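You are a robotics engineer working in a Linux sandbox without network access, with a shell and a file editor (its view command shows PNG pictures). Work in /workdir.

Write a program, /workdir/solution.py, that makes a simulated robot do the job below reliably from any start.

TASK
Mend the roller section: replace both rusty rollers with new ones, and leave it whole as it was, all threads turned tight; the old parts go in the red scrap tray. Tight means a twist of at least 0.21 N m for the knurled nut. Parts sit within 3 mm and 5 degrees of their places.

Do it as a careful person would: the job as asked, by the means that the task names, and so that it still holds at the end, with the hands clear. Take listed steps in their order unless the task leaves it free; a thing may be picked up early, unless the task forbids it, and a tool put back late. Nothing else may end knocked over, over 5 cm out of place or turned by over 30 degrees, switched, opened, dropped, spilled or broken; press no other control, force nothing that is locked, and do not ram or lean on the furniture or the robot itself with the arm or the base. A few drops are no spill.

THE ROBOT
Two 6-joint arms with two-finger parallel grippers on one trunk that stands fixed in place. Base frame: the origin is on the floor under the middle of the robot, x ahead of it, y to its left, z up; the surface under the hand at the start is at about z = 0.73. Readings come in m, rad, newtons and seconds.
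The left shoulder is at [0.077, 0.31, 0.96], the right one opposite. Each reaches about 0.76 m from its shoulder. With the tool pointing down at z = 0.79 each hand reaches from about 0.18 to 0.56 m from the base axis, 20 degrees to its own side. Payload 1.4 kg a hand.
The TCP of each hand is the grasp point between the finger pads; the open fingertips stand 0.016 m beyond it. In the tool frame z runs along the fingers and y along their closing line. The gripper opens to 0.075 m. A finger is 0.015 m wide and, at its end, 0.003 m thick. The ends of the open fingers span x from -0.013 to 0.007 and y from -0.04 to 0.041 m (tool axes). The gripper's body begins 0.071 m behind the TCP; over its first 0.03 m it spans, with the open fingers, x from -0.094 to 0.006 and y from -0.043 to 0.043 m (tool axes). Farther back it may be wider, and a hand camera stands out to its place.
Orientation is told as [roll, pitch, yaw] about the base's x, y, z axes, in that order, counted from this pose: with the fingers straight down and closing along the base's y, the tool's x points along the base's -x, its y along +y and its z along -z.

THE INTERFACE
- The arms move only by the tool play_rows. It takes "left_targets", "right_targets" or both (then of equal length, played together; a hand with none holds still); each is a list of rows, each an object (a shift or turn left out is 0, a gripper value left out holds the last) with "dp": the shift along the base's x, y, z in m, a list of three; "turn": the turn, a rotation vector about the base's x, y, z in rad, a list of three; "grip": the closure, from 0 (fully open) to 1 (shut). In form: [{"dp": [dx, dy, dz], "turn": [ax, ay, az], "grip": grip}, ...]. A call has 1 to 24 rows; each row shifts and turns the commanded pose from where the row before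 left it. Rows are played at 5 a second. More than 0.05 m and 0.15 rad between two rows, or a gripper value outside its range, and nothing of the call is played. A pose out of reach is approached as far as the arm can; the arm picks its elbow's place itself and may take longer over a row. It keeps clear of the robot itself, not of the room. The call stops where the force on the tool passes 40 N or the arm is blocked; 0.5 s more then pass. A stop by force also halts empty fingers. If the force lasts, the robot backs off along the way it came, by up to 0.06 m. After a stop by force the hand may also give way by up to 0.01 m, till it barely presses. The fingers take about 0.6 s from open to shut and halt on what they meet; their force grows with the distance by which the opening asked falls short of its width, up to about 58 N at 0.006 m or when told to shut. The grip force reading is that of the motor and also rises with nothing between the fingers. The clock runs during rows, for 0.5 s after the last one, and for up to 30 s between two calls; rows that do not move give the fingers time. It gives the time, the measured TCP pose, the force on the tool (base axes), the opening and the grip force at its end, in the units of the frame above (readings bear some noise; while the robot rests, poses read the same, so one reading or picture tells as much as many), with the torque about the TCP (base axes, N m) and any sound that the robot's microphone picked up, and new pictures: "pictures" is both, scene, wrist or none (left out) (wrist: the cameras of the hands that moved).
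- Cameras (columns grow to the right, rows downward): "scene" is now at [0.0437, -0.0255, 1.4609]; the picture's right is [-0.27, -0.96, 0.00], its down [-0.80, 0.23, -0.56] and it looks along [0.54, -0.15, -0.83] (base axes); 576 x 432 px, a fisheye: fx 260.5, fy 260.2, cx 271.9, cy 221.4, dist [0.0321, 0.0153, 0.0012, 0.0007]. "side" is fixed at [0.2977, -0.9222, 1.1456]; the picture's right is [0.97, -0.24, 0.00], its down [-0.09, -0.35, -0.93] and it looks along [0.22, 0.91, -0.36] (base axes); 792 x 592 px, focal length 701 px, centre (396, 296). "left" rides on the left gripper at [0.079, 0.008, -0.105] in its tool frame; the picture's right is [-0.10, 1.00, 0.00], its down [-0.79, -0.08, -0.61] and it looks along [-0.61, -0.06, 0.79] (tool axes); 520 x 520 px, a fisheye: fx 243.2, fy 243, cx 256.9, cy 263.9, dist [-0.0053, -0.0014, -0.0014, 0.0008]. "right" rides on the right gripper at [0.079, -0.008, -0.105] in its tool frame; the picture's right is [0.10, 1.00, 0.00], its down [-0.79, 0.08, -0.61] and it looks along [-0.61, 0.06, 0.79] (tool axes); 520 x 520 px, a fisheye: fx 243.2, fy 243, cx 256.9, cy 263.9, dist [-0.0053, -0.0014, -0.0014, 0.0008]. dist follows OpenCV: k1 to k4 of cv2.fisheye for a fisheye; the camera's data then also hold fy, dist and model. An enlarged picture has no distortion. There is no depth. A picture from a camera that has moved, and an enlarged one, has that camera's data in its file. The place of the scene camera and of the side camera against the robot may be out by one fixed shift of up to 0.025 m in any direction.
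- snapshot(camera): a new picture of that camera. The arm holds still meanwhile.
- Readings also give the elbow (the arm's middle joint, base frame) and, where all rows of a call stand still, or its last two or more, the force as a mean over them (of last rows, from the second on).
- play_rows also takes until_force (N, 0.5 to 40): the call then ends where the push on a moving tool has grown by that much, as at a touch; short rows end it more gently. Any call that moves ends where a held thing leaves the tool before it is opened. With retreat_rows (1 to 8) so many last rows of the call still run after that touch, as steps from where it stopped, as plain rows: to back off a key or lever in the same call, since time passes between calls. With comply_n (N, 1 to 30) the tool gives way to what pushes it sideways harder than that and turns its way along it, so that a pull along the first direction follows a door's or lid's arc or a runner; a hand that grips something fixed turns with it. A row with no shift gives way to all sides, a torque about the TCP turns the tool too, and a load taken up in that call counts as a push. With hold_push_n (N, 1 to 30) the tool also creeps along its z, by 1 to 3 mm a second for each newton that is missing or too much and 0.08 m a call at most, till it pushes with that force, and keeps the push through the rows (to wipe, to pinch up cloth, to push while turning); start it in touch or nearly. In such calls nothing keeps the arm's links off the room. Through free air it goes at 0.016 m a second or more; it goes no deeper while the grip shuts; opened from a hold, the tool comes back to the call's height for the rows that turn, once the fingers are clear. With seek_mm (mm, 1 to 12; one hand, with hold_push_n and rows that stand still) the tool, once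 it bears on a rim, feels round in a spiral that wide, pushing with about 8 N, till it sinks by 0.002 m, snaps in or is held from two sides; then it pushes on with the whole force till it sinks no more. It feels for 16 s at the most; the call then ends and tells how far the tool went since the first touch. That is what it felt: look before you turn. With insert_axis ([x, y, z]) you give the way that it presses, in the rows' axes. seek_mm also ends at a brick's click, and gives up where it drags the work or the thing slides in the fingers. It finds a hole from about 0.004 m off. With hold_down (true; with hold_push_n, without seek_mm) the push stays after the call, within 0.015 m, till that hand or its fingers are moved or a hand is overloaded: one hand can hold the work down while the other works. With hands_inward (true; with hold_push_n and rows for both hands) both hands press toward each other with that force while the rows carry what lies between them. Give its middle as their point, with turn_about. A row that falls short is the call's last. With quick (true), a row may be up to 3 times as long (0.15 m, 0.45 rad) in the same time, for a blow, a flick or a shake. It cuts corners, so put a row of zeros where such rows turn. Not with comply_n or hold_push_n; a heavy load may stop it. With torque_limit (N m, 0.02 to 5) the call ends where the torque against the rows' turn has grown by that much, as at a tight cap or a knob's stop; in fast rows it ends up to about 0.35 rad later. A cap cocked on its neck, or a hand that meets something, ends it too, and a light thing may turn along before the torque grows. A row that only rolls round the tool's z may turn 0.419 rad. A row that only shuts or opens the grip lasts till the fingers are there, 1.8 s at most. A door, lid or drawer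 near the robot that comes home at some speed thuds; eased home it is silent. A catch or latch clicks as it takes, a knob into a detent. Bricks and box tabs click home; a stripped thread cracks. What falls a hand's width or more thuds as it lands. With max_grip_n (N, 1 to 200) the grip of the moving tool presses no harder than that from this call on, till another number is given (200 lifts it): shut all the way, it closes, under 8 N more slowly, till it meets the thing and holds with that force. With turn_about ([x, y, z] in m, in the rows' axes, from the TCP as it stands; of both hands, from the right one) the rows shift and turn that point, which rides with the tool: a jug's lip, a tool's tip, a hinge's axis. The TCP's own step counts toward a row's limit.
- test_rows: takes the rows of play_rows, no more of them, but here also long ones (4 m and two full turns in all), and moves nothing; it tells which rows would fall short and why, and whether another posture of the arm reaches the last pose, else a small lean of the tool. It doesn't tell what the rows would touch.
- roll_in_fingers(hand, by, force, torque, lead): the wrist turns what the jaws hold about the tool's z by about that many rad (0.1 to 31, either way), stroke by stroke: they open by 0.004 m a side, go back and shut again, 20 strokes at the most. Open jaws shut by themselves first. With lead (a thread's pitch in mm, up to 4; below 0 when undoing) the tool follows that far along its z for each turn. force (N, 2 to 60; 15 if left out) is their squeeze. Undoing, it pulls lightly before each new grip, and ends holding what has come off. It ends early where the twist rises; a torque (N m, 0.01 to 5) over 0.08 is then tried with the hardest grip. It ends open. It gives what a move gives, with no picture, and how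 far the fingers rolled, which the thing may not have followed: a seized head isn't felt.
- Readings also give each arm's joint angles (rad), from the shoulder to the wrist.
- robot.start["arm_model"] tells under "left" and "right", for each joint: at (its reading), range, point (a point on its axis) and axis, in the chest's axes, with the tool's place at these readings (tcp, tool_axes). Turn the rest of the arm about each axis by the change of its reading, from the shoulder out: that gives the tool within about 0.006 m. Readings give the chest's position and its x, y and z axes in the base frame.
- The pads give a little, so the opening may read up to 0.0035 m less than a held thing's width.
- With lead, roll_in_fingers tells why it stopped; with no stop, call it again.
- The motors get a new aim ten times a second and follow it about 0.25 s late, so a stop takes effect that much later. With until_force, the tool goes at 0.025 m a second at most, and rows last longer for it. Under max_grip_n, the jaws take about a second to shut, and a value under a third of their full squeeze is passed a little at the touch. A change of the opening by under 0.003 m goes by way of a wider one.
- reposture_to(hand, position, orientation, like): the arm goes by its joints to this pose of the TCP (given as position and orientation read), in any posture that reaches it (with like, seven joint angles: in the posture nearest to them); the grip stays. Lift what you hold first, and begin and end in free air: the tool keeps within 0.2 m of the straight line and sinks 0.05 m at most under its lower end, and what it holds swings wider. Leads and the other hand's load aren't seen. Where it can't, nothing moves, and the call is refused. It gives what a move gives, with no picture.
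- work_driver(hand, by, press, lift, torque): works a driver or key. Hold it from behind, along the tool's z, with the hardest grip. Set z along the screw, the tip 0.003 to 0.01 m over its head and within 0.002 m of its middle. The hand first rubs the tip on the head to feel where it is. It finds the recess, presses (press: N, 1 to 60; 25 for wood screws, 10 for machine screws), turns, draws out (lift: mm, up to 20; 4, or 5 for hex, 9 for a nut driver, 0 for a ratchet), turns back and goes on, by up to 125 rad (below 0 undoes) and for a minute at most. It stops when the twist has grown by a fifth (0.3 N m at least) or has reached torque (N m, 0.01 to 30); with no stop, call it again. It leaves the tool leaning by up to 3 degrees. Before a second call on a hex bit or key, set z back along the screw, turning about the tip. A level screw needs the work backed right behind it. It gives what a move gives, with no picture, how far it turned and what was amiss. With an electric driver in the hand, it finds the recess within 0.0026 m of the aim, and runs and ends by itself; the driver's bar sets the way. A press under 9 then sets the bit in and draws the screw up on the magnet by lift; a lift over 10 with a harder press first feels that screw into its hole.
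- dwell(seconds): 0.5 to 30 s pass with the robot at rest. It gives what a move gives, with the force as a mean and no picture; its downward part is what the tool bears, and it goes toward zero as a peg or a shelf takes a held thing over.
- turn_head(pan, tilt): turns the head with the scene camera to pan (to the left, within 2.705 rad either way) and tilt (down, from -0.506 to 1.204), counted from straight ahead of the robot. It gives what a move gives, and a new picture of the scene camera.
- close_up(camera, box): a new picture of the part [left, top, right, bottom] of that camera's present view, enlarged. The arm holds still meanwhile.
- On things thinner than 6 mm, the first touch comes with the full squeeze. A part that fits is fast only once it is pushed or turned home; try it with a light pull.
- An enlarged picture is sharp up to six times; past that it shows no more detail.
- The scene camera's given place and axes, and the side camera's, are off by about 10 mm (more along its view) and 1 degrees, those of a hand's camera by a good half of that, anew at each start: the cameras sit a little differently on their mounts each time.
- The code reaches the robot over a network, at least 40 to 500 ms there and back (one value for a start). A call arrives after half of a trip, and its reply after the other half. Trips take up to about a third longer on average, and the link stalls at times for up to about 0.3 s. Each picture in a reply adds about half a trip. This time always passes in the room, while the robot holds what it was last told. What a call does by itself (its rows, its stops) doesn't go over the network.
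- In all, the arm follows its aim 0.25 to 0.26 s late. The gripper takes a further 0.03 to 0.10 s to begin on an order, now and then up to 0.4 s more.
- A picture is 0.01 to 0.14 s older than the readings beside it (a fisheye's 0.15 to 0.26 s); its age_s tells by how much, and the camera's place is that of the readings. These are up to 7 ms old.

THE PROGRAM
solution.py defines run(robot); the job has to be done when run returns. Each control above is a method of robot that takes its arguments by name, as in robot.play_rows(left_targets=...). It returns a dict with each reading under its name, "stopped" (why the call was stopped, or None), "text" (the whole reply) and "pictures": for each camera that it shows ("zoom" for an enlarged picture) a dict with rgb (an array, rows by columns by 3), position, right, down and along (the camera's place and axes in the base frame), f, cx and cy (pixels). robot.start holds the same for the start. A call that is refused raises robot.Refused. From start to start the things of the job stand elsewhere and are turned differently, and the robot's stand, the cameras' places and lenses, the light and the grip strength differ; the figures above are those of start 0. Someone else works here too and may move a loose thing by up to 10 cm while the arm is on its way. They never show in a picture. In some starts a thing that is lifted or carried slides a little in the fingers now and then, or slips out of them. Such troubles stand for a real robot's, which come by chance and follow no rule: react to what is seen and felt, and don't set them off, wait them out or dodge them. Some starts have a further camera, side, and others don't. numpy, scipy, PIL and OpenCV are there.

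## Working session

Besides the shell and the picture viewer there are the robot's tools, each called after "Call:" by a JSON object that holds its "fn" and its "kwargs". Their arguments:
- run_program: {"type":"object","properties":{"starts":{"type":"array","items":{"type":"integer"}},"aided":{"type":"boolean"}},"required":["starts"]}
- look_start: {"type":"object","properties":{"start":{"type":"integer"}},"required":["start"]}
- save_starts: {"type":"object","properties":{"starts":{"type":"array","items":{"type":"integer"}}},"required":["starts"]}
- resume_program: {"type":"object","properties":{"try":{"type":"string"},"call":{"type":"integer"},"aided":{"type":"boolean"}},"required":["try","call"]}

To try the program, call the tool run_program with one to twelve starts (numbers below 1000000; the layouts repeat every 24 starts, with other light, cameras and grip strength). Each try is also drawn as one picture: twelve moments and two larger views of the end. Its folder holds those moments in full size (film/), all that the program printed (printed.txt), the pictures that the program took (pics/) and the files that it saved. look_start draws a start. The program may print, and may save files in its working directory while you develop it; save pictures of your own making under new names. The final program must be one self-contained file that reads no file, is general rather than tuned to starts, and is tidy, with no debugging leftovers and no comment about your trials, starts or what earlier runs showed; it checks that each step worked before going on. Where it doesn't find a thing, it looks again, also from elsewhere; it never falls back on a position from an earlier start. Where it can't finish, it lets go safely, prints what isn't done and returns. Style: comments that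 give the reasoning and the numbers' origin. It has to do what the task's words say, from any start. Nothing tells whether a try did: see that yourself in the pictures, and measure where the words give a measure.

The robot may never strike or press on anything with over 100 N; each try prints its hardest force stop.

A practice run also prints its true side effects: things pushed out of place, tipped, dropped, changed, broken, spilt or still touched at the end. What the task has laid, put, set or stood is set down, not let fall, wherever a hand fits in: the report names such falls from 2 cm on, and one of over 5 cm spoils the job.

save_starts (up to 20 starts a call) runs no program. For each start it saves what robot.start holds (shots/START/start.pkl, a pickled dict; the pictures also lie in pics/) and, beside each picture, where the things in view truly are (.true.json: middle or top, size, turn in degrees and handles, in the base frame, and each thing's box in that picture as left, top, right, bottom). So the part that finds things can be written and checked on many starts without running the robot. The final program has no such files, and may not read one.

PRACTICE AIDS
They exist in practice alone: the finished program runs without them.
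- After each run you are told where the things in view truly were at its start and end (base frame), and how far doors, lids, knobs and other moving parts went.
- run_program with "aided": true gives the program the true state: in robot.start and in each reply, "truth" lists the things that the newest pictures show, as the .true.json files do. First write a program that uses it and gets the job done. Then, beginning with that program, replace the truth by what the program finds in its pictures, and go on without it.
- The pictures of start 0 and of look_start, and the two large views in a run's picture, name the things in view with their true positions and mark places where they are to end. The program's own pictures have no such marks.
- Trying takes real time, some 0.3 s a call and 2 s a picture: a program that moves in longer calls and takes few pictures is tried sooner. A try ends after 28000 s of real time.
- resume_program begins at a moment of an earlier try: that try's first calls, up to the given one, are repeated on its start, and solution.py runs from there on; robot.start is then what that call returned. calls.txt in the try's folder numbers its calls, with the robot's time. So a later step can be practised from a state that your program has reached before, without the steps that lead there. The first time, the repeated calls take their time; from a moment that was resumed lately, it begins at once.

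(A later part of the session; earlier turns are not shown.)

```bash
cd /workdir && cat src/p40_arm.py src/p15_parts.py src/p17_grip.py
```

```text
class Calibration:
    """Where a hand and its camera truly are, given the motors' angles: a Kalman filter over the joints' offsets,
    their sag under gravity and their slack, the camera's seat on its mount, the arm's place against the work,
    and a small rest that holds only near the last posture seen."""

    OFFSET, SAG, SLACK, MOUNT, BASE, REST = (slice(6 * i, 6 * i + 6) for i in range(6))
    REST_SIZE = np.r_[[0.0004] * 3, [0.0015] * 3]

    def __init__(self, chain, mount):
        self.chain, self.mount = chain, mount
        self.x = np.zeros(36)
        self.x[self.SLACK] = (0.0025, 0.0005, 0.0005, 0.001, 0.002, 0.0015)
        # Doubts in m and rad, sized so that the hand may be some millimetres and degrees off, as it is said to be.
        self.P = np.diag(np.r_[0.02, 0.02, 0.02, 0.03, 0.03, 0.03,
                               0, 0.002, 0.002, 0.008, 0.008, 0,
                               0.001, 0.0005, 0.0005, 0.001, 0.001, 0.001,
                               0.007, 0.005, 0.007, 0.006, 0.006, 0.008,
                               0.013, 0.013, 0.002, 0.003, 0.003, 0.013, self.REST_SIZE] ** 2)
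        self.seen_at = chain.at
        self.load = 0.0

    def gravity(self, q):
        """Rough joint torques (N m) from the weights of the links and the load; only their run matters."""
        T, J, points = self.chain.forward(q)
        places = np.array([points[0], points[1:3].mean(0), points[2:4].mean(0), points[4], points[5],
                           apply(T, (-0.044, 0, -0.1))])
        weights = np.array([0, 14, 10, 4.5, 4, 7])[:, None]
        moment = np.cumsum((weights * places)[::-1], 0)[::-1] - np.cumsum(weights[::-1], 0)[::-1] * points
        return (np.cross(moment, -Z) * J[3:].T).sum(1) - self.load * J[2]

    def fading(self, q):
        return np.exp(-np.linalg.norm(q - self.seen_at) / 0.8)

    def joint_error(self, q, side):
        return self.x[self.OFFSET] + self.x[self.SAG] * self.gravity(q) - self.x[self.SLACK] * side

    def base(self):
        return moved(np.eye(4), self.x[self.BASE], self.chain.base)

    def tool(self, q, side=0):
        """`side` tells for each joint which way (-1 to 1) its motor has taken up the slack."""
        T = self.base() @ self.chain.forward(q + self.joint_error(q, side))[0]
        return moved(T, self.x[self.REST] * self.fading(q))

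    def postures(self, poses):
        """Motor angles for many true poses at once, good to some mrad."""
        return self.chain.backward(inv(self.base()) @ poses) - self.joint_error(self.seen_at, 0)

    def angles(self, T):
        """The motor angles, with the slack centred, that put the tool at the true pose T."""
        asked = T
        for _ in range(2):
            asked = T @ inv(self.tool(self.postures(asked[None])[0])) @ asked
        return self.postures(asked[None])[0]

    def camera_seat(self):
        return moved(self.mount, self.x[self.MOUNT])

    def slopes(self, q, side):
        """How the camera's twist about its own centre depends on the filter's state."""
        T = self.tool(q, side)
        eye = apply(T, self.camera_seat()[:3, 3])

        def carried(pivot):
            A = np.eye(6)
            A[:3, 3:] = np.cross(np.eye(3), eye - pivot).T
            return A

        J = carried(T[:3, 3]) @ self.chain.forward(q)[1]
        return np.hstack([J, J * self.gravity(q), -J * side, np.kron(np.eye(2), T[:3, :3]),
                          carried(self.chain.base), carried(T[:3, 3])])

    def arrive(self, q):
        keep = np.ones(36)
        keep[self.REST] = self.fading(q)
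        self.x, self.P = self.x * keep, self.P * np.outer(keep, keep)
        self.P[self.REST, self.REST] += np.diag(self.REST_SIZE ** 2) * (1.05 - keep[-1] ** 2)
        self.seen_at = q

    def doubt(self, q, side):
        H = self.slopes(q, side)
        return H @ self.P @ H.T

    def update(self, H, error, noise):
        gain = self.P @ H.T @ np.linalg.inv(H @ self.P @ H.T + noise)
        self.x = self.x + gain @ error
        self.P = self.P - gain @ H @ self.P
        self.P = (self.P + self.P.T) / 2


class Setback(Exception):
    """A step went wrong in a way that a new try may mend."""


def miss(A, B, span):
    """How far apart two poses put points that lie up to `span` from their origin."""
    twist = between(A, B)
    return np.hypot(np.linalg.norm(twist[:3]), span * np.linalg.norm(twist[3:]))


def eased(path):
    """The way through these postures, with rows added where the heavy joints would start or stop so sharply that
    they overshoot and stick there. Their step may change by 0.012 rad from row to row."""
    steps = np.repeat(np.abs(np.diff(path, axis=0) * (1, 1, 0.5, 0, 0, 0)).max(1), 4)
    gone = np.cumsum(steps / 4) - steps / 8
    speed = np.sqrt(np.min(np.r_[0, steps, 0] ** 2 + 0.024 * np.abs(gone[:, None] - np.r_[0, gone, steps.sum() / 4]), 1))
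    time = np.r_[0, np.cumsum(np.maximum(1, steps / (speed + 1e-9)) / 4)]
    marks = np.interp(np.linspace(0, time[-1], 1 + round(time[-1]))[1:], time, np.arange(len(time)) / 4)
    return list(np.column_stack([np.interp(marks, np.arange(len(path)), joint) for joint in np.transpose(path)]))


class Arm:
    """One arm, moved in true poses. Each joint follows its aim only once that leads by a dead band, and its link
    follows the motor only once the slack is taken up; both are added to the aim in the direction of travel."""

    # For each joint: a step too small to count as travel (rad), how much later than the big joints it follows (s),
    # and its stiffness (N m per rad), taken from the lag under a known load.
    STILL = np.array([0.001, 0.002, 0.002, 0.003, 0.003, 0.003])
    LATE = np.array([0, 0, 0, 0.12, 0.12, 0.12])
    STIFFNESS = np.array([80, 80, 80, 10, 10, 10])
    # Dead bands toward smaller and toward larger angles, fitted to the lag in free air: rad without load, and rad
    # for each N m that the joint bears.
    BAND = np.array([[-7, -4.3, -11, -8, -11.5, -11.5], [6.7, 8.6, 9, 6, 11.5, 11.5]]) / 1000
    BAND_GROWTH = np.array([[0, -2.6, -0.4, -3.2, -16, 0], [0, 1.33, 0.4, 3.1, 16, 0]]) / 1000

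    def __init__(self, robot, name):
        self.robot, self.name = robot, name
        start = robot.start
        self.chain = Chain(start["arm_model"][name], pose(start["chest position"], np.transpose(start["chest axes"])))
        self.q, self.side = self.chain.at, np.zeros(6)
        self.held, self.grasp, self.aim, self.shunned = None, None, None, []
        self.squeeze = FULL_SQUEEZE
        self.read(start)
        self.cal = Calibration(self.chain, inv(self.chain.forward(self.q)[0]) @ View(start["pictures"][name]).T)
        self.sent = self.chain.forward(self.q)[0]
        self.lead = self.BAND.copy()

    def read(self, reply):
        self.reply = reply
        axes = Rotation.from_euler("xyz", reply[self.name + "_orientation"]).as_matrix() @ DOWN
        angles = np.array(reply[self.name + "_joint angles"])[self.chain.used]
        # The pose is read to more digits than the angles, so it is used to refine them.
        near, J, _ = self.chain.forward(angles)
        JW = J.T * np.array([1, 1, 1, 0.04, 0.04, 0.04])
        off = between(near, pose(reply[self.name + "_position"], axes))
        self.arrive(angles + np.linalg.solve(JW @ J + 0.001 * np.eye(6), JW @ off), self.q, self.side)
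        self.width = reply[self.name + "_grip_width"]

    def arrive(self, q, start, side):
        """The motors are at q, where they went straight from `start` with their slack taken up to `side`."""
        self.q, self.side = q, np.clip(side + (q - start) / 0.003, -1, 1)
        if self.held:
            self.held.T = self.tool @ self.grasp

    @property
    def tool(self):
        return self.cal.tool(self.q, self.side)

    def body(self):
        return Body(hand_solids(self.width), self.tool)

    def carry(self, thing):
        """From now on this thing, or none, moves with the hand."""
        self.held = thing
        self.grasp = None if thing is None else inv(self.tool) @ thing.T
        self.cal.load = 0.0 if thing is None else thing.kind.grip.weight

    def play(self, aims, width, quick):
        """Sends joint aims, one for each row, as steps of the tool's pose. The robot takes rows to four decimals,
        so it is the rounded steps that are added up to know its commanded pose."""
        if self.sent is None:
            self.resume()
        rows, longest = [], np.array([0.049, 0.148]) * (3 if quick else 1)
        for aim in aims:
            T = self.chain.forward(aim)[0]
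            parts = 1 + int((np.linalg.norm(between(self.sent, T).reshape(2, 3), axis=1) / longest).max())
            for left in range(parts, 0, -1):
                step = (between(self.sent, T) / left).round(4)
                self.sent = moved(self.sent, step)
                rows.append({"dp": step[:3].tolist(), "turn": step[3:].tolist()})
                if width is not None:
                    rows[-1]["grip"] = float(1 - width / FULL_OPENING)
        # The arm stops between calls, so a long way is cut early rather than near its end.
        for end in range(len(rows), 0, -24)[::-1]:
            targets = {self.name + "_targets": rows[max(0, end - 24):end]}
            self.read(self.robot.play_rows(**targets, quick=quick, max_grip_n=self.squeeze))
            if self.reply["stopped"] or any("out of reach" in key for key in self.reply):
                self.sent = None
                raise Setback(self.reply["stopped"] or f"the {self.name} arm fell short")

    def resume(self):
        """After rows were cut short, sets the commanded pose anew to where the arm is."""
        self.rest()
        q = np.clip(self.q + self.sag(self.q), *self.chain.limits)
        T, like = self.chain.forward(q)[0], np.zeros(7)
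        like[self.chain.used] = q
        position, angles = T[:3, 3].round(4), Rotation.from_matrix(T[:3, :3] @ DOWN).as_euler("xyz").round(4)
        self.read(self.robot.reposture_to(hand=self.name, position=position.tolist(), orientation=angles.tolist(),
                                          like=like.tolist()))
        self.sent = pose(position, Rotation.from_euler("xyz", angles).as_matrix() @ DOWN)

    def rest(self):
        """Waits for steady readings; they swing for a moment when the hand strains against something fixed."""
        for _ in range(4):
            before = self.tool
            self.read(self.robot.dwell(seconds=0.5))
            if miss(before, self.tool, 0.03) < 0.001:
                break

    def sag(self, q, push=0.0):
        """What the aims need to bear the load, less a downward push (N) that the tool is to give."""
        return (self.cal.load - push) * self.chain.forward(q)[1][2] / self.STIFFNESS

    def follow(self, postures, rest=3, width=None, free=True, push=0.0, quick=False):
        """Drags the links through postures, one for each row, and rests for some rows. In free air, how far the
        joints that moved to the last then trail their aims corrects their dead bands."""
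        slack = np.abs(self.cal.x[Calibration.SLACK])
        aims, way = [], np.zeros(6)
        start, turned_at, side = self.q, self.q, self.side
        mark = before = self.q - slack * self.side
        postures = eased([before] + postures)
        for q in postures + postures[-1:] * rest:
            moving = np.abs(q - mark) > self.STILL
            turns = moving & (np.sign(q - mark) == -way)
            turned_at, side = np.where(turns, mark + slack * way, turned_at), np.where(turns, way, side)
            way, mark = np.where(moving, np.sign(q - mark), way), np.where(moving, q, mark)
            low, high = self.lead + self.BAND_GROWTH * np.abs(self.cal.gravity(q))
            lead = (low + high) / 2 + way * (high - low) / 2
            aim = q + self.sag(q, push) + lead + way * slack + self.LATE * (q - before) / 0.2
            aims.append(np.clip(aim, *self.chain.limits))
            before = q
        self.play(aims, width, quick)
        self.arrive(self.q, turned_at, side)
        if free and rest > 2:
            off = aims[-1] - self.q - self.sag(self.q) - lead
            slid = (np.abs(postures[-1] - ([start] + postures)[-4:][0]) > 0.008) & (way != 0)
            self.lead[(way > 0).astype(int), np.arange(6)] += 0.3 * slid * np.clip(off, -0.01, 0.01)

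    def line(self, A, B, speed):
        """Postures on the straight way from pose A to pose B, one for each row of 0.2 s."""
        twist = between(A, B)
        count = 1 + int(max(np.linalg.norm(twist[:3]) / (0.2 * speed), np.linalg.norm(twist[3:]) / 0.1))
        return [self.cal.angles(moved(A, twist * (i + 1) / count)) for i in range(count)]

    def glide(self, T, speed, **options):
        self.follow(self.line(self.tool, T, speed), **options)

    def run_up(self, q):
        """A short way down to posture q on which every joint moves enough to slide evenly instead of jumping."""
        J = self.chain.forward(q)[1]
        back = np.linalg.solve(J.T @ J + 1e-4 * np.eye(6), J.T @ np.r_[0, 0, 0.008, 0, 0, 0])
        back[[0, 4, 5]] = 1e-6 * np.array([1, -np.sign(J[:3, 0] @ J[:3, 4]), 1])
        back = np.sign(back) * np.clip(np.abs(back), (0.009, 0.02, 0.02, 0.02, 0.02, 0.02), 0.05)
        return [q + share * back for share in (1, 1, 1, 2 / 3, 1 / 3, 0)]

    def settle(self, T, within, span, tries=3):
        """Comes down to T again and again until the tool is there."""
        for _ in range(tries):
            if miss(self.tool, T, span) < within:
                break
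            self.follow(self.run_up(self.cal.angles(T)))

    def set_width(self, width, rest=2):
        """Moves the fingers while the aim is drawn back to where the arm is, so that nothing springs or presses."""
        self.follow([self.q - np.abs(self.cal.x[Calibration.SLACK]) * self.side], rest, width, free=False)

    def press(self, squeeze):
        """Shuts the fingers with at most this force (N); with a limit they take a second longer."""
        self.squeeze = squeeze
        self.set_width(0.0, 2 if squeeze == FULL_SQUEEZE else 9)

    def look(self):
        """A picture from this hand, placed where the camera is believed to be."""
        view = View(self.robot.snapshot(camera=self.name)["pictures"][self.name])
        self.place(view)
        return view

    def place(self, view):
        view.T = self.tool @ self.cal.camera_seat()
        if self.held:
            self.held.T = self.tool @ self.grasp

    def learn_mount(self, view):
        """The fingers show where the camera sits against them; False if they were not found."""
        view.T = self.cal.camera_seat()
        tips = np.array([0, 0, 0.005])
        motion, share, _ = fit(view, [Body(hand_solids(self.width), np.eye(4))], [], view.T[:3, 3], spread(0.006, 0.3))
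        if share > 0.6:
            H = np.zeros((3, 36))
            H[:, Calibration.MOUNT] = np.hstack([np.eye(3), np.cross(np.eye(3), tips - view.T[:3, 3]).T])
            self.cal.update(H, apply(inv(motion), tips) - tips, np.diag([0.0005, 0.0003, 0.0005]) ** 2)
        self.place(view)
        return share > 0.6

    def learn_pose(self, view, exact, rough, others):
        """Corrects the calibration by the edges of bodies whose places are known; False if they were not found.
        The `rough` ones, which have some play, only help to find the `exact` ones."""
        cal, eye = self.cal, view.T[:3, 3]
        cal.arrive(self.q)
        loose = 4 * cal.doubt(self.q, self.side) + spread(0.0015, 0.4) ** 2
        root, others = np.linalg.cholesky(loose), [self.body(), *others]
        first = fit(view, exact + rough, others, eye, root)[0]
        motion, share, information = fit(view, exact, rough + others, eye, root, between(view.T, first @ view.T))
        if share < 0.45:
            return False
        noise = np.linalg.inv(information + np.linalg.inv(loose)) + spread(0.0001, 0.03) ** 2
        cal.update(cal.slopes(self.q, self.side), between(view.T, inv(motion) @ view.T), noise)
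        self.place(view)
        return True


# Sizes in m, measured in enlarged pictures of the hand cameras. The section's own axes are u along the rollers
# and away from the robot, v along the bars and z up from the table. A bar or roller lies along its own x.
TABLE_Z = 0.73
RAIL_U = 0.093
RAIL_TOP = 0.05
SLOT_V = (-0.105, -0.035, 0.035, 0.105)
AXLE_Z = 0.044
PIN_V = 0.145
PIN_TOP = 0.06
STUD_TOP = 0.08
BAR_HEIGHT = 0.018
KNOB_Z = 0.014
ROLLER_SEATS = [pose((0, v, AXLE_Z)) for v in SLOT_V]
BAR_SEATS = [pose((u, 0, RAIL_TOP + BAR_HEIGHT / 2), rot(Z * np.pi / 2)) for u in (-RAIL_U, RAIL_U)]
NUT_SEATS = [pose((u, 0, RAIL_TOP + BAR_HEIGHT + KNOB_Z)) for u in (-RAIL_U, RAIL_U)]


def frame_solids():
    """The rails' tops shine, while their upright faces mirror the table and show no edge against it."""
    solids = [box((-0.085, 0.085), (side * 0.1215, side * 0.16), (0, 0.004), STEEL) for side in (-1, 1)]
    cuts = [-0.16] + [v + side * 0.007 for v in SLOT_V for side in (-1, 1)] + [0.16]
    for u in (-RAIL_U, RAIL_U):
        us = u - 0.008, u + 0.008
        solids.append(box(us, (-0.16, 0.16), (0, RAIL_TOP - 0.0003), MIRROR, False))
        solids += [box(us, vs, (RAIL_TOP - 0.0003, RAIL_TOP), STEEL) for vs in zip(cuts[::2], cuts[1::2])]
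        solids.append(Drum((u, 0, RAIL_TOP), (u, 0, STUD_TOP), 0.004, MIRROR, False))
        solids += [Drum((u, v, RAIL_TOP), (u, v, PIN_TOP), 0.003, MIRROR, False) for v in (-PIN_V, PIN_V)]
    return solids


def bar_solids():
    top = BAR_HEIGHT / 2
    return [box((-0.16, 0.16), (-0.008, 0.008), (-top, top), YELLOW)] + [
        Drum((x, 0, top - 0.001), (x, 0, top + 0.0001), radius, HOLE)
        for x, radius in ((-PIN_V, 0.0033), (0, 0.005), (PIN_V, 0.0033))]


def nut_solids():
    """The nut's origin is the middle of its knob; a brass collar lies under that."""
    return [Drum(-0.007 * Z, 0.007 * Z, 0.015, DARK), Drum(0.007 * Z, 0.0071 * Z, 0.015, SHEEN, False),
            Drum(-KNOB_Z * Z, -0.007 * Z, 0.0075, MIRROR, False)]


def roller_solids(rusty):
    return [Drum(-0.078 * X, 0.078 * X, 0.02, RUST if rusty else STEEL),
            Drum(-0.0825 * X, 0.0825 * X, 0.0195, DARK if rusty else BLUE), Drum(-0.1 * X, 0.1 * X, 0.005, STEEL)]


def tray_solids():
    walls = [box((side * 0.119, side * 0.123), (-0.078, 0.078), (0, 0.045), RED) for side in (-1, 1)]
    walls += [box((-0.123, 0.123), (side * 0.074, side * 0.078), (0, 0.045), RED) for side in (-1, 1)]
    return walls + [box((-0.123, 0.123), (-0.078, 0.078), (0, 0.003), RED, False)]


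def cradle_solids():
    return [box((-0.07, 0.07), (-0.075, 0.075), (0, 0.018), DARK)]


def leaflet_solids():
    """An A3 sheet on a stand that leans back by 27 degrees; its origin is the middle of its front edge."""
    return [Block([(x, y, z) for x, z in ((0, 0), (0.135, 0.265), (0.19, 0)) for y in (-0.21, 0.21)], MIRROR, False)]


# A finger is a wedge with these cross sections in the tool frame: z, its two bounds in x, and its thickness.
FINGER = np.array([(0.016, -0.008, 0.0047, 0.0031), (-0.0135, -0.0293, 0.0063, 0.0071),
                   (-0.05, -0.0525, 0.0073, 0.0211)])
FULL_OPENING = 0.075
FULL_SQUEEZE = 200
ROOM = Body([box((-1, 2), (-2, 2), (TABLE_Z - 0.1, TABLE_Z), TABLE, False),
             box((-0.1, 0.17), (-0.45, 0.45), (0.8, 0.91), DARK, False)], np.eye(4))


def hand_solids(width):
    solids = [box((-0.096, 0.008), (-0.045 - width / 4, 0.045 + width / 4), (-0.2, -0.064), HAND, False)]
    for side in (-1, 1):
        solids.append(box((-0.06, 0.008), (side * width / 2, side * (width / 2 + 0.025)), (-0.064, -0.0502), HAND, False))
        for pair in zip(FINGER, FINGER[1:]):
            solids.append(Block([(x, side * (width / 2 + y), z) for z, x0, x1, thick in pair
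                                 for x in (x0, x1) for y in (0.0004, thick)], HAND))
    return solids


def hand_balls(width):
    """Balls that fill the fingers, the gripper's body, the wrist and the camera on its stalk. A finger counts as
    the whole wedge from its tip to its carriage, whose far corner is at x = -0.092, z = -0.068."""
    balls = []
    for z in (0.0145, 0.009, 0.002, -0.006, -0.015, -0.026, -0.038, -0.05, -0.062):
        x0, x1, r = -0.0085 + 0.99 * (z - 0.016), 0.005 - 0.03 * (z - 0.016), 0.00155 - 0.135 * (z - 0.016)
        balls += [(x, side * (width / 2 + r), z, r) for side in (-1, 1) for x in np.linspace(x0 + r, x1 - r, 4)]
    balls += [(x, y, -0.086, 0.017) for x in np.linspace(-0.079, -0.009, 3) for y in np.linspace(-0.036, 0.036, 3)]
    balls += [(-0.044, 0, z, 0.045) for z in (-0.12, -0.17, -0.23)]
    balls += [(0.083, 0, -0.111, 0.021), (0.055, 0, -0.118, 0.012), (0.025, 0, -0.122, 0.012)]
    return np.array(balls)


def hold(pitch, reach, offset=0.0, yaw=0.0):
    """The tool in a thing's axes. The fingertips pass the thing's x axis by `reach` at `offset` from its middle,
    and the tool leans along that axis by `pitch` (degrees)."""
    # The pad's middle lies 3 mm beside the tool's axis.
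    return pose(offset * X, tool_axes(*np.radians([yaw, pitch]))) @ pose((0.003, 0, reach - FINGER[0, 0]))


class Grip:
    """How a sort of thing is held: its `holds` and the turns that leave it `alike`, each with a cost, its `size`
    between the fingers and their `opening` around it, its weight (N), the `lift` that takes it clear of its
    seat, how far it may `slide` in the hand (m, degrees; tool axes), and balls that fill it. On the way into its
    seat it has to pass `ledges`: each has a height over the seat, meets the thing at some distance from its
    middle, leaves it some play (m along, m across, rad about the vertical), and may have a taper that centres it
    under some push (N)."""

    def __init__(self, solids, holds, alike, size, opening, weight, lift, slide, balls, ledges):
        poses, costs = (np.array(column) for column in zip(*holds))
        clear = clearance(poses, hand_balls(opening), [Body(solids, np.eye(4))]) > 0.004
        self.holds, self.costs = poses[clear], costs[clear]
        self.alike, self.alike_costs = (np.array(column) for column in zip(*alike))
        self.size, self.opening, self.weight, self.lift, self.slide = size, opening, weight, lift, slide
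        self.widths, self.balls, self.ledges = (size + 0.007, opening), np.array(balls), ledges
        self.span = np.max(self.balls[:, 0] + self.balls[:, 3])

    def fits(self, width):
        """Whether shut fingers at this width hold such a thing; the pads give, so it reads up to 3.5 mm too thin."""
        return -0.0045 < width - self.size < 0.004


# An upright hold in the middle is the surest; a leaning one, or one off the middle, only adds reach.
NUT_GRIP = Grip(nut_solids(), [(hold(lean, 0.007), (lean / 30) ** 2) for lean in (0, 10, 20, 28, 35, 42, 47)],
                [(turned(Z * a), 0) for a in np.radians(np.arange(0, 360, 15))],
                0.03, 0.052, 0.4, 0.016, ((0.003, 0, 0.002), (0, 3, 0)), [(0, 0, 0, 0.016)],
                [(0.0045, 0, (0.0011, 0.0011, 1), 0)])
# A bar lies flat between the pads, so a hand that leans across it rolls it, and then it binds on its stud and pins.
BAR_GRIP = Grip(bar_solids(),
                [(hold(pitch, reach - abs(pitch) / 8000, offset, yaw),
                  (pitch / 30) ** 2 + (offset / 0.028) ** 2 + (0.005 - reach) / 0.004)
                 for pitch in (-28, -20, -12, 0, 12, 24, 32, 38, 44, 50) for reach in (0.002, 0.005)
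                 for offset in (-0.07, 0, 0.07) for yaw in (0, 180)],
                [(turned(X * np.radians(roll)), 1.2 * abs(roll)) for roll in np.r_[-3.75:4:2.5, -25:26:2.5]],
                0.016, 0.036, 2.5, 0.042, ((0.006, 0, 0.003), (1, 4, 0)),
                [(x, 0, 0, 0.01) for x in np.linspace(-0.15, 0.15, 21)],
                [(STUD_TOP - RAIL_TOP, 0, (0.0014, 0.0014, 1), 5)])
ROLLER_GRIP = Grip(roller_solids(False),
                   [(hold(pitch, reach, offset), (pitch / 35) ** 2 + (offset / 0.04) ** 2 + (0.011 - reach) / 0.008)
                    for pitch in (-25, -12, 0, 15, 30, 40, 48) for reach in (0.0065, 0.011)
                    for offset in np.linspace(-0.066, 0.066, 7)],
                   [(turned(X * a) @ turned(Z * b), 0) for a in np.radians(np.arange(-36, 37, 12)) for b in (0, np.pi)],
                   0.04, 0.052, 3.6, 0.045, ((0.008, 0, 0.004), (0, 5, 0)),
                   [(x, 0, 0, 0.02) for x in np.linspace(-0.066, 0.066, 9)] + [(x, 0, 0, 0.006) for x in (-0.094, 0.094)],
                   [(0.025, 0.084, (0.0023, 0.01, 1), 0), (0.011, RAIL_U, (1, 0.003, 0.03), 0)])
```

```bash
cd /workdir && cat dev/x_tail.py dev/x_pick.py dev/s.sh dev/f.sh; cat src/p50_plan.py
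```

```text
OUT=open('out.txt','w'); CALLS=open('calls.pkl','wb'); STATES=open('states.pkl','wb')
class S: shares=[]; n=0; t=0; job=None; truth=[]; F=None; tag=''; cpu=time.process_time(); last={}
def P(*a): print('[%d %.0f]'%(S.n,S.t),*a,file=OUT); OUT.flush()
class Spy:
    def __init__(s,r): s._r=r; s.start=r.start; s.Refused=r.Refused
    def __getattr__(s,name):
        def f(**k):
            r=getattr(s._r,name)(**k); S.n+=1; S.t=r.get('time',S.t)
            if r.get('truth'): S.truth=r['truth']
            if 'left_position' in r: S.last=r
            pickle.dump(dict(n=S.n,name=name,tag=S.tag,args=k,r={a:b for a,b in r.items() if a!='pictures'},pics={c:{a:(b if a!='rgb' else cv2.imencode('.png',b)[1]) for a,b in p.items()} for c,p in r.get('pictures',{}).items()}),CALLS); CALLS.flush()
            odd=[a for a in r if a not in s.start and 'allow a turn' not in a and 'of its own' not in a and a not in ('taken','stops so far') and a not in('stopped','truth','pictures','text') and 'mean' not in a]
            if r.get('stopped') or odd: P('   !',(r.get('stopped') or '')[:130],[(a,r[a]) for a in odd])
            return r
        return f
def state(what,**k): pickle.dump(dict(n=S.n,what=what,job=dumps(S.job),**k),STATES); STATES.flush()
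TN={'nut':'knurled nut','bar':'guide bar','rusty roller':'rusty roller','new roller':'steel roller','scrap tray':'red scrap tray','cradle':'roller cradle'}
def inF(T):
    A=inv(S.job.frame.T)@T; return np.r_[A[:3,3]*1e3,np.degrees(wrap(heading(A[:3,0]),np.pi)),np.degrees(np.arcsin(A[2,0]))].round(1)
def terr(thing):
    if S.F is None:
        b=[t for t in S.truth if t['name']=='guide bar']
        if len(b)==2 and all(t.seated for t in S.job.all_of(BAR)):
            c=np.mean([t['centre'] for t in b],0); F=pose((c[0],c[1],0.73),rot(Z*np.radians(b[0]['yaw']+90)))
            S.F=F if F[:3,0]@S.job.frame.T[:3,0]>0 else F@turned(Z*np.pi)
        if S.F is None: return ''
    T=S.F@inv(S.job.frame.T)@thing.T
    c=[t for t in S.truth if t['name']==TN[thing.kind.name] and 'centre' in t]
    if not c: return ''
    t=min(c,key=lambda t:np.linalg.norm(T[:3,3]-t['centre']))
    return 'err %s yaw %.1f tilt(true) %.1f'%(((T[:3,3]-t['centre'])@S.F[:3,:3]*1e3).round(1),np.degrees(wrap(heading(T[:3,0])-np.radians(t['yaw']+90),np.pi)) if thing.kind is not NUT else 0,t.get('tilt',0))
def hook(cls,name):
    def deco(g):
        f=getattr(cls,name); h=lambda *a,**k:g(f,*a,**k); h.__name__=name; setattr(cls,name,h)
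    return deco
_fit=fit
def fit(*a,**k):
    r=_fit(*a,**k); S.share=r[1]; S.shares.append(r[1]); return r
@hook(Bench,'look')
def _(f,s,arm,*a,**k):
    state('look',arm=arm.name); T=arm.tool; v=f(s,arm,*a,**k)
    P('  look',arm.name[0],'placed %.2f'%S.share if v.placed else 'unplaced %.2f'%S.share,mm(between(T,arm.tool)).round(1)); return v
@hook(Bench,'locate')
def _(f,s,view,t):
    T=t.T; S.shares=[]; r=f(s,view,t); P('  locate',t.kind.name,'/'.join('%.0f'%(100*x) for x in S.shares),inF(t.T),'moved',mm(between(T,t.T)).round(1),terr(t)); state('located',arm=s.out[0].name); return r
@hook(Bench,'changes')
def _(f,s,*a):
    b=[t.T for t in s.things]; r=f(s,*a)
    for T,t in zip(b,s.things):
        if T is not t.T: P('  CHANGE',t.kind.name,inF(T),'->',inF(t.T),terr(t))
    return r
@hook(Bench,'check_grasp')
def _(f,s,arm,*a,**k):
    g=arm.grasp; S.shares=[]; r=f(s,arm,*a,**k); P('  grasp',arm.held.kind.name,'/'.join('%.0f'%(100*x) for x in S.shares[2:]),'w %.1f'%(arm.width*1e3),inF(arm.held.T),'slid',mm(between(g,arm.grasp)).round(1),terr(arm.held)); state('grasp',arm=arm.name); return r
@hook(Bench,'survey')
def _(f,s):
    f(s); P(' frame',s.frame.T[:3,3]*1e3,np.degrees(heading(s.frame.T[:3,0])).round(1),'leaflet',[inF(b.T) for b in s.fixtures[2:]])
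    for t in s.things:
        if not t.seated: P('  ',t.kind.name,'LOST' if t.lost else inF(t.T),terr(t))
@hook(Bench,'search')
def _(f,s,t):
    if t.lost: P(' SEARCH',t.kind.name); f(s,t); P(' found',inF(t.T),terr(t))
@hook(Job,'plan')
def _(f,s,thing,goals,costs):
    r=f(s,thing,goals,costs); H=inv(thing.T)@r[1]
    P(' plan %s[%s off%.0f p%.0f t%.0f%s]'%(thing.kind.name,r[0].name[0],H[0,3]*1e3,np.degrees(np.arcsin(r[1][:3,2]@thing.T[:3,0])),np.degrees(np.arcsin(r[1][2,1])),'' if r[2] is goals else ' VIA')); return r
@hook(Job,'reach')
def _(f,s,arm,thing,T):
    b=thing.T; r=f(s,arm,thing,T)
    P(' reach',r,mm(between(thing.T@inv(b)@T,arm.tool)).round(1) if r else ''); return r
@hook(Job,'lower')
def _(f,s,arm,*a,**k):
    t=arm.held; r='failed'
    try: r=f(s,arm,*a,**k); return r
    finally: P(' lower',r,inF(t.T),'F',arm.reply[arm.name+'_contact_force'])
@hook(Job,'wrench')
def _(f,s,*a):
    w=f(s,*a); P(' turn[%s lean%.0f win%.0f]'%(w.arm.name[0],np.degrees(np.arccos(-w.grasp[2,2])),np.degrees(w.last-w.first))); return w
@hook(Wrench,'stroke')
def _(f,s,*a,**k):
    r=f(s,*a,**k); n=s.arm.name; rp=s.arm.reply
    P('  stroke','%.2f'%s.turns,'w %.1f'%(s.arm.width*1e3),'G',rp[n+'_gripper_force'],'Tz',rp[n+'_torque'][2],'F',rp[n+'_contact_force'],'at',(((s.arm.tool@inv(s.grasp))[:3,3]-s.nut.home[:3,3])*1e3).round(1)); return r
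@hook(Setback,'__init__')
def _(f,s,*a):
    if 'torque' not in a[0]: P('SETBACK',a[0][:90])
    return f(s,*a)
@hook(Wrench,'comes_off')
def _(f,s):
    z=s.arm.tool[2,3]; g=s.arm.glide; zs=[]
    def spy(*a,**k): g(*a,**k); zs.append((round((s.arm.tool[2,3]-z)*1e3,1),s.arm.reply[s.arm.name+'_contact_force'][2]))
    s.arm.glide=spy
    try: r=f(s)
    finally: del s.arm.glide
    P('  pull',r,*['%.1f mm %.0f N;'%q for q in zs]); return r
def run(robot):
    r=Spy(robot); first=0; S.truth=robot.start.get('truth',[])
    cfg=json.load(open('/workdir/dev/cfg.json'))
    if robot.start.get('time',1)==0 and 'arm_model' in robot.start and not cfg.get('resume') and not cfg.get('state'): job=Job(r)
    elif cfg.get('state'):
        run_,n,what=cfg['state']; job=loads([s for s in stream(f'/workdir/runs/{run_}/states.pkl') if s['n']==n and s['what']==what][-1]['job'],r); S.n=n; first=99
        S.F=[c for c in stream(f'/workdir/runs/{run_}/check.pkl')][-1]['F']; job.mat=loads(open(f'/workdir/runs/{run_}/mat.pkl','rb').read())
        for a in job.arms:
            if not hasattr(a,'sent'):
                a.sent=a.chain.forward(a.chain.at)[0]; a.lead=np.array([-1,1])[:,None]*np.array([0.0055,0.022,0.013,0.014,0.014,0.01])
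                for c in stream(f'/workdir/runs/{run_}/calls.pkl'):
                    if c['n']<=n and c['name']=='play_rows':
                        for x in c['args'].get(a.name+'_targets',[]): a.sent=moved(a.sent,np.r_[x['dp'],x['turn']].round(4))
    else:
        run_,first=cfg['resume']; c=[c for c in stream(f'/workdir/runs/{run_}/check.pkl') if c['step']==first][0]
        job=loads(c['job'],r); S.n,S.t,S.F=c['n'],c['t'],c['F']
        if job.mat is None and first>0: job.mat=loads(open(f'/workdir/runs/{run_}/mat.pkl','rb').read())
    S.job=job; CK=open('check.pkl','wb')
    try:
        for i,(task,*step) in enumerate(job.steps()):
            if i<first: continue
            if i>=cfg.get('until',99): break
            if job.mat and not os.path.exists('mat.pkl'):
                v,job.mat.views=job.mat.views,None; open('mat.pkl','wb').write(dumps(job.mat,False)); job.mat.views=v
            pickle.dump(dict(step=i,n=S.n,t=S.t,F=S.F,job=dumps(job)),CK); CK.flush()
            S.tag=task; P('STEP',i,step[0].__name__,*[a.kind.name for a in step[1:] if isinstance(a,Thing)],'cpu %.0f'%(time.process_time()-S.cpu))
            job.attempt(*step)
        if 'extra' in _G: extra(job)
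        P('DONE')
    except GiveUp as e: P('GIVEUP',task,e); print('GIVEUP',task,e)
    except Exception: P(traceback.format_exc()); print('EXC')
def DAB(arm,thing,aim,drift,landed,height,ledge):
    k=(1e3,1e3,57.3); P('   dab %.0f'%(ledge*1e3),'aim',(aim*k).round(1),'drift',(drift*k).round(1),'at',(landed*k).round(1),'h %.1f'%(height*1e3),'tilt %.1f'%np.degrees(thing.T[2,0]),'F',arm.reply[arm.name+'_contact_force'])
@hook(Job,'jiggle')
def _(f,s,arm,T):
    P(' JIGGLE from',inF(arm.held.T)); g=arm.glide; ys=[]
    def spy(*a,**k): g(*a,**k); ys.append(mm(between(T,arm.tool))[[0,2]].round(0).tolist())
    arm.glide=spy
    try: f(s,arm,T)
    finally: del arm.glide
    P('  ',*ys)


import pickle, io, os, time, json, traceback
np.set_printoptions(precision=2,suppress=True,linewidth=200)
def mm(t): return np.r_[t[:3]*1e3,np.degrees(t[3:])]
_G=globals()
_NAMED={id(v):k for k,v in list(_G.items()) if isinstance(v,(Kind,Grip)) or v is ROOM}
_NAMED.update({id(v.solids):k+'.solids' for k,v in list(_G.items()) if isinstance(v,Kind)})
class Pk(pickle.Pickler):
    light=False
    def persistent_id(s,o):
        if isinstance(o,type) and _G.get(o.__name__) is o and o.__module__==Job.__module__: return o.__name__
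        if id(o) in _NAMED: return _NAMED[id(o)]
        if type(o).__name__=='Spy': return 'ROBOT'
        if s.light and isinstance(o,(Mat,View)): return 'None'
class Un(pickle.Unpickler):
    robot=None
    def persistent_load(s,k): return s.robot if k=='ROBOT' else eval(k,_G)
def dumps(o,light=True):
    f=io.BytesIO(); p=Pk(f,4); p.light=light; p.dump(o); return f.getvalue()
def loads(b,robot=None):
    u=Un(io.BytesIO(b)); u.robot=robot; return u.load()
def stream(path):
    with open(path,'rb') as f:
        while True:
            try: yield pickle.load(f)
            except (EOFError,pickle.UnpicklingError): return
#!/bin/bash
# setbacks of a batch
for r in /workdir/runs/$1_*; do echo "== ${r##*start}: $(awk '/STEP/{s=$4} /SETBACK|CHANGE|GIVEUP|Traceback/{n=substr($1,2); $1="";$2=""; t=substr($0,3,70); sub(/SETBACK (the )?/,"",t); if($3=="CHANGE")t="CHANGE "$4; t=substr(t,1,42); if(t==l)printf "+"; else printf " | s%s@%s %s",s,n,t; l=t}' $r/out.txt)"; done
f () 
{ 
    awk -v a="STEP $2 " -v b="STEP $(($2+1)) " 'index($0,a){p=1} index($0,b){p=0} p' runs/$1/out.txt | grep -v -e 'look . placed' | sed -e 's/drift/d/' -e 's/tilt(true)/t/' -e 's/  */ /g' -e 's/\[ /[/g' -e 's/^\[\([0-9]*\) [0-9]*\]/\1/' | cut -c1-${W:-125}
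}


# The empty hand comes and goes along its own axis over this length, from where its camera sees the thing well.
BACK = pose((0, 0, -0.05))


def raised(T, height):
    return pose(height * Z) @ T


def squared(T, across):
    """The pose T, turned the least that lays its y axis along a line."""
    turn = np.cross(T[:3, 1], across) * np.sign(T[:3, 1] @ across)
    return moved(T, np.r_[0, 0, 0, turn / np.sinc(np.arcsin(min(np.linalg.norm(turn), 1)) / np.pi)])


def reach_cost(arm, *ways):
    """How near the joints come to their ends in any of these like arrays of tool poses; infinite if too near."""
    room = np.min([arm.chain.room(arm.cal.postures(way.reshape(-1, 4, 4))) for way in ways], 0)
    # The margin leaves room for the dead bands and for a change of the calibration.
    return np.where(room.min(1) > 0.05, 3 * np.exp(-room / 0.15).sum(1), np.inf).reshape(ways[0].shape[:-2])


def crowding(widths, obstacles, *ways):
    """How near the hand comes to the obstacles, at any of some openings, in any of these like arrays of tool poses."""
    balls = np.unique(np.vstack([hand_balls(width) for width in widths]), axis=0)
    gap = np.min([clearance(way.reshape(-1, 4, 4), balls, obstacles) for way in ways], 0)
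    return np.where(gap > 0.001, (0.003 / np.maximum(gap, 0.001)) ** 2, np.inf).reshape(ways[0].shape[:-2])


def strain(arm, poses, grip, obstacles, cost=0.0, batch=900):
    """Adds to `cost` how awkward each tool pose is, with the ways into it and out of it. In each row of poses the
    most promising are tried against the obstacles, a batch at a time, only until one of them is clear. Poses
    like one in which the hand has failed before cost more, so that a new try goes another way."""
    for T in arm.shunned:
        cost = cost + 2.5 * np.exp(-(((poses - T) * (2, 2, 2, 50)) ** 2).sum((-2, -1)))
    slant = np.arccos(np.clip(-poses[..., 2, 2], -1, 1))
    cost = cost + slant ** 2 + reach_cost(arm, poses, raised(poses, grip.lift), poses @ BACK)
    rank = np.argsort(np.argsort(cost, -1), -1) // batch
    total = np.full(cost.shape, np.inf)
    for turn in range(8):
        tried = np.isfinite(cost) & (rank == turn) & np.isinf(total.min(-1, keepdims=True))
        some = poses[tried]
        total[tried] = cost[tried] + crowding(grip.widths, obstacles, some, raised(some, grip.lift), some @ BACK)
    return total


def best_holds(arm, grip, here, costs, there, obstacles):
    """For each pose `there`, the cost of the best hold that serves it and one of the poses `here`, which have
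    their own `costs`, and the tool's pose at the latter."""
    here, costs = variants(grip, here, costs)
    poses = here @ grip.holds[:, None]
    travel = 0.1 * np.abs(arm.cal.postures(poses.reshape(-1, 4, 4)) - arm.q).sum(1).reshape(poses.shape[:2])
    cost = strain(arm, poses, grip, obstacles, grip.costs[:, None] + costs + travel, 14)
    poses, cost = poses[np.arange(len(poses)), cost.argmin(1)], cost.min(1)
    kept = np.argsort(cost)[:max(8, 100000 // (len(there) * len(grip.alike)))]
    far = (there[:, None, None] @ grip.alike[:, None] @ grip.holds[kept]).reshape(len(there), -1, 4, 4)
    cost = np.add.outer(grip.alike_costs, cost[kept]).ravel()
    total = strain(arm, far, grip, obstacles, cost, max(4, 1500 // len(there)))
    return total.min(1), poses[kept[total.argmin(1) % len(kept)]]


def variants(grip, poses, costs):
    """All the poses that come to the same as these, with their costs."""
    return (poses[:, None] @ grip.alike).reshape(-1, 4, 4), np.add.outer(costs, grip.alike_costs).ravel()


def misfit(part):
    """How far a part is from its home, as a share of the 3 mm and 5 degrees allowed."""
    if part.kind is BAR:
        # A picture is less sure of a bar's place than its pins are: it is home if both ends are down around them.
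        off = apply(part.T, (-PIN_V * X, PIN_V * X)) - apply(part.home, (-PIN_V * X, PIN_V * X))
        return np.abs(off @ part.home[:3, :3] / (0.006, 0.003, 0.005)).max()
    axis = 2 if part.kind is NUT else 0
    angle = np.arcsin(min(1, np.linalg.norm(np.cross(part.T[:3, axis], part.home[:3, axis]))))
    return max(np.linalg.norm(part.T[:3, 3] - part.home[:3, 3]) / 0.003, np.degrees(angle) / 5)


def apart(T, thing):
    """How far a thing's middle or its ends are from where the pose T would put them, either way round."""
    skew = np.linalg.norm(np.cross(T[:3, 0], thing.T[:3, 0])) * (thing.kind is not NUT)
    return np.linalg.norm(T[:3, 3] - thing.T[:3, 3]) + skew * thing.high[0]


def spots(thing, mat, obstacles, step, turn):
    """Poses in which a thing can lie on the free mat, `step` m and `turn` degrees apart, with a cost for each."""
    grip = thing.kind.grip
    every = max(1, round(step / mat.cell))
    places = mat.points[::every, ::every][mat.space[::every, ::every] > 0.02] + thing.kind.rest * Z
    turns = np.radians(np.arange(-90, 90, turn)) if grip.span > 0.05 else [0.0]
    poses = np.concatenate([np.tile(turned(Z * (heading(thing.T[:3, 0]) + a)), (len(places), 1, 1)) for a in turns])
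    poses[:, :3, 3] = np.tile(places, (len(turns), 1))
    centres = poses[:, None, :3, 3] + poses[:, None, :3, 0] * grip.balls[:, :1]
    room = (mat.room(centres) - grip.balls[:, 3]).min(1)
    poses, room = poses[room > 0.01], room[room > 0.01]
    room = np.minimum(room, clearance(poses, grip.balls, [b for b in obstacles if b is not ROOM], 0.06))
    poses, room = poses[room > 0.01], room[room > 0.01]
    return poses, (0.025 / room) ** 2


def tray_places(arms, tray, obstacles, first):
    """Poses for a roller on the tray's floor. For the `first`, the cost is that of the best place it leaves."""
    grip = ROLLER_GRIP
    poses = np.array([tray.T @ pose((x, y, 0.0235), rot(Z * yaw)) for x in (-0.013, 0, 0.013)
                      for y in np.linspace(-0.04, 0.04, 7) for yaw in (-0.15, 0, 0.15)])
    poses = poses[clearance(raised(poses, 0.004), grip.balls, obstacles) > 0.003]
    costs = 0.01 / clearance(raised(poses, 0.015), grip.balls, obstacles)
    if first:
        tools = (poses[:, None, None] @ grip.alike[:, None] @ grip.holds).reshape(len(poses), -1, 4, 4)
        cost = np.min([strain(arm, tools, grip, obstacles, np.tile(grip.costs, len(grip.alike)), 25) for arm in arms], 0)
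        place, _ = able = np.nonzero(np.isfinite(cost))
        for i, T in enumerate(poses):
            there = [Thing(OLD_ROLLER, T)]
            apart = (clearance(poses, grip.balls, there) > 0.008)[place]
            left = cost[able][apart] + crowding([grip.opening + 0.004], there, tools[able][apart])
            costs[i] += min(left.min(initial=np.inf), 30)
    return poses, costs - costs.min(initial=np.inf)


def turning(arm, centre, obstacles):
    """The best way for this arm to turn a nut on its stud: a merit, the hold, and the run of headings (rad)."""
    headings = heading(centre - arm.chain.base) + np.radians(np.arange(-150, 151, 5))
    nuts = np.array([pose(centre, rot(Z * a)) for a in headings])
    best = -np.inf, None, None
    for grasp, cost in zip(NUT_GRIP.holds, NUT_GRIP.costs):
        ways = nuts @ grasp, raised(nuts @ grasp, 0.024)
        awkward = reach_cost(arm, *ways) + crowding(NUT_GRIP.widths, obstacles, *ways)
        for first, last in np.flatnonzero(np.diff(np.r_[0, awkward < 3.5, 0])).reshape(-1, 2):
            merit = min(last - first - 1, 36) / 8 - cost - 2 * np.median(awkward[first:last])
            if last - first > 8 and merit > best[0]:
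                best = merit, grasp, (headings[first], headings[last - 1])
    return best


def vantage(arm, point, swing, obstacles):
    """A tool pose from which the hand's camera looks at a point, turned by `swing` against the line from the
    shoulder; the nearest that is easy to reach."""
    toward = heading(point - arm.chain.base)
    poses, costs = [], []
    for back in np.arange(0, 0.5, 0.04):
        for height in (0.15, 0.19, 0.23):
            for lean in (0.0, 0.35):
                for share in (1.0, 0.5):
                    place = point * (1, 1, 0) - back * rot(Z * toward) @ X + (TABLE_Z + height) * Z
                    poses.append(pose(place, tool_axes(toward + share * swing, lean)))
                    # The camera looks 37 degrees ahead of the fingers; the best view lies just beyond them.
                    seen = unit(apply(inv(poses[-1] @ arm.cal.mount), point))
                    costs.append(6 * back + 8 * height + 2 * (1 - share) + 3 * np.sum((seen[:2] - (0, -0.1)) ** 2))
    poses = np.array(poses)
    cost = costs + reach_cost(arm, poses) + 100 * crowding([FULL_OPENING], obstacles, poses)
    return poses[cost.argmin()] if np.isfinite(cost.min()) else None


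def lifted(arm, q, rise):
    """A posture with the tool higher up; an outstretched arm can only rise if it also draws back."""
    T = arm.cal.tool(q)
    out = (T[:3, 3] - arm.chain.base) * (1, 1, 0)
    T[:3, 3] += rise * Z - unit(out) * np.clip(np.linalg.norm(out) - 0.38, 0, rise)
    return np.clip(arm.cal.postures(T[None])[0], *(arm.chain.limits + [[0.06], [-0.06]]))


def route(arm, goal, width, obstacles):
    """Postures, one for each row, that take the arm and its load to a posture: straight by its joints if that
    keeps clear of the obstacles, else over them."""
    balls = hand_balls(width)
    if arm.held:
        load = arm.held.kind.grip.balls
        balls = np.vstack([balls, np.column_stack([apply(arm.grasp, load[:, :3]), load[:, 3]])])

    # Someone may have put a loose thing anywhere on the table, so ways stay above the tallest of them.
    obstacles = obstacles and [*obstacles, Body(ROOM.solids[:1], pose(0.03 * Z))]
    best = -np.inf, None
    for rise in (0, 0.025, 0.05, 0.08, 0.12, 0.17):
        corners = [arm.q, lifted(arm, arm.q, rise), lifted(arm, goal, rise), goal] if rise else [arm.q, goal]
        postures = []
        for a, b in zip(corners, corners[1:]):
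            # These steps keep the tool under about 0.2 m and 0.6 rad a second.
            count = 1 + int(np.max(np.abs(b - a) / (0.07, 0.07, 0.09, 0.11, 0.11, 0.12)))
            postures += [a + (b - a) * (i + 1) / count for i in range(count)]
        poses = np.array([arm.tool] + [arm.cal.tool(q) for q in postures])
        gaps = clearance(poses, balls, obstacles)
        ends = [0.7 * gaps[i] + 0.3 * np.linalg.norm(poses[:, :3, 3] - poses[i, :3, 3], axis=1) for i in (0, -1)]
        spare = np.min((gaps - np.minimum(np.minimum(*ends), 0.022))[1:-1], initial=1)
        if spare > best[0]:
            best = spare, postures
        if spare >= 0:
            break
    return best[1]
```

```bash
cd /workdir && ls runs | grep -e ^026 -e ^025; for r in 026_24 026_46 ; do grep -A1 JIGGLE runs/$r/out.txt | cut -c1-160; done; cat dev/e10.py
```

```text
025_start24
025_start28
025_start35
025_start46
025_start52
026_start24
026_start28
026_start46
026_start52

def extra(job):
    nut=job.all_of(NUT)[1]; bar=job.all_of(BAR)[1]; P('STEP 7 x')
    job.attempt(job.take_off, nut)
    if job.frame.T[0,3]<0.52:
        for rep in range(3):
            P('STEP',8+2*rep,'park'); job.attempt(job.park, bar); P('STEP',9+2*rep,'seat'); job.attempt(job.seat, bar)
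        return
    P('STEP 8 trials'); arm=job.arms[0]; n='right'; bar.seated=False
    def tool(pitch,roll,up,untwist=0):
        best=None
        for yaw in (0,180):
            for s in (-1,1):
                T=raised(bar.home,up)@turned(X*np.radians(roll*s))@hold(pitch,0.003-pitch/8000,0,yaw); q=arm.cal.postures(T[None])[0]
                if best is None or arm.chain.room(q).min()>best[0]: best=arm.chain.room(q).min(),T,s
        return best
    def show(tag,T0):
        r=arm.reply; d=between(T0,arm.tool); return '%s x%.0f z%.1f r%.1f w%.1f F%.0f,%.0f'%(tag,d[0]*1e3,d[2]*1e3,np.degrees(d[4]),arm.width*1e3,r[n+'_contact_force'][0],r[n+'_contact_force'][2])
    for pitch,roll,up,sq,un in ((44,20,0.001,200,5),(44,20,0.004,200,5),(44,16,0.006,200,0),(44,16,0.004,25,0),(24,23,0.003,200,5),(44,22,0.003,200,8),(32,19,0.006,200,2),(44,20,0.001,25,5)):
        try:
            room,T,s=tool(pitch,roll,up); arm.aim=T
            job.go(arm,T@BACK,0.036); arm.carry(None); v=job.look(arm); bar.T=bar.home; job.locate(v,bar)
            if misfit(bar)>1:
                job.jiggle2(arm,tool(44,17,0.007)[1]) ; arm.set_width(0.036); arm.glide(T@BACK,0.05); job.locate(job.look(arm),bar)
            arm.settle(T@BACK,0.004,0.03); arm.glide(T,0.04); arm.settle(T,0.0015,0.03)
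            o=[show('at',T)]; arm.press(sq); arm.set_width(0.0); o.append(show('shut',T)); A=arm.tool; arm.cal.load=2.5
            U=moved(A,np.r_[0,0,0,-s*np.radians(un)*bar.home[:3,0]],bar.home[:3,3]-0.004*Z)
            if un: arm.glide(U,0.02,free=False,rest=2); o.append(show('un',T))
            for h in (0.012,0.024):
                arm.glide(raised(U,h),0.02,free=False,rest=2); o.append(show('up',T))
                if arm.tool[2,3]-A[2,3]>0.014: break
            job.look(arm); tr=[t for t in S.truth if t['name']=='guide bar' and t['centre'][0]>0.6]
            arm.cal.load=0; arm.glide(U,0.02,free=False,rest=2); o.append(show('dn',T))
            P('TRIAL',pitch,roll,up,sq,un,'room %.2f'%room,' | '.join(o),[(t['centre'][2],t['yaw'],t.get('tilt')) for t in tr])
            arm.squeeze=200; arm.set_width(0.036); arm.glide(T@BACK,0.05)
        except Setback as e:
            P('TRIAL',pitch,roll,up,sq,un,'FAIL',' | '.join(o)); arm.cal.load=0; bar.lost=False; job.recover()
def jiggle2(s,arm,T):
    arm.glide(T,0.04); arm.set_width(0.022); P(' JIG2')
    for side in (1,-1,1,-1,0): arm.glide(T@pose(0.008*side*Y),0.02,rest=1,free=False)
Job.jiggle2=jiggle2grep: runs/026_24/out.txt: No such file or directory
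grep: runs/026_46/out.txt: No such file or directory
```

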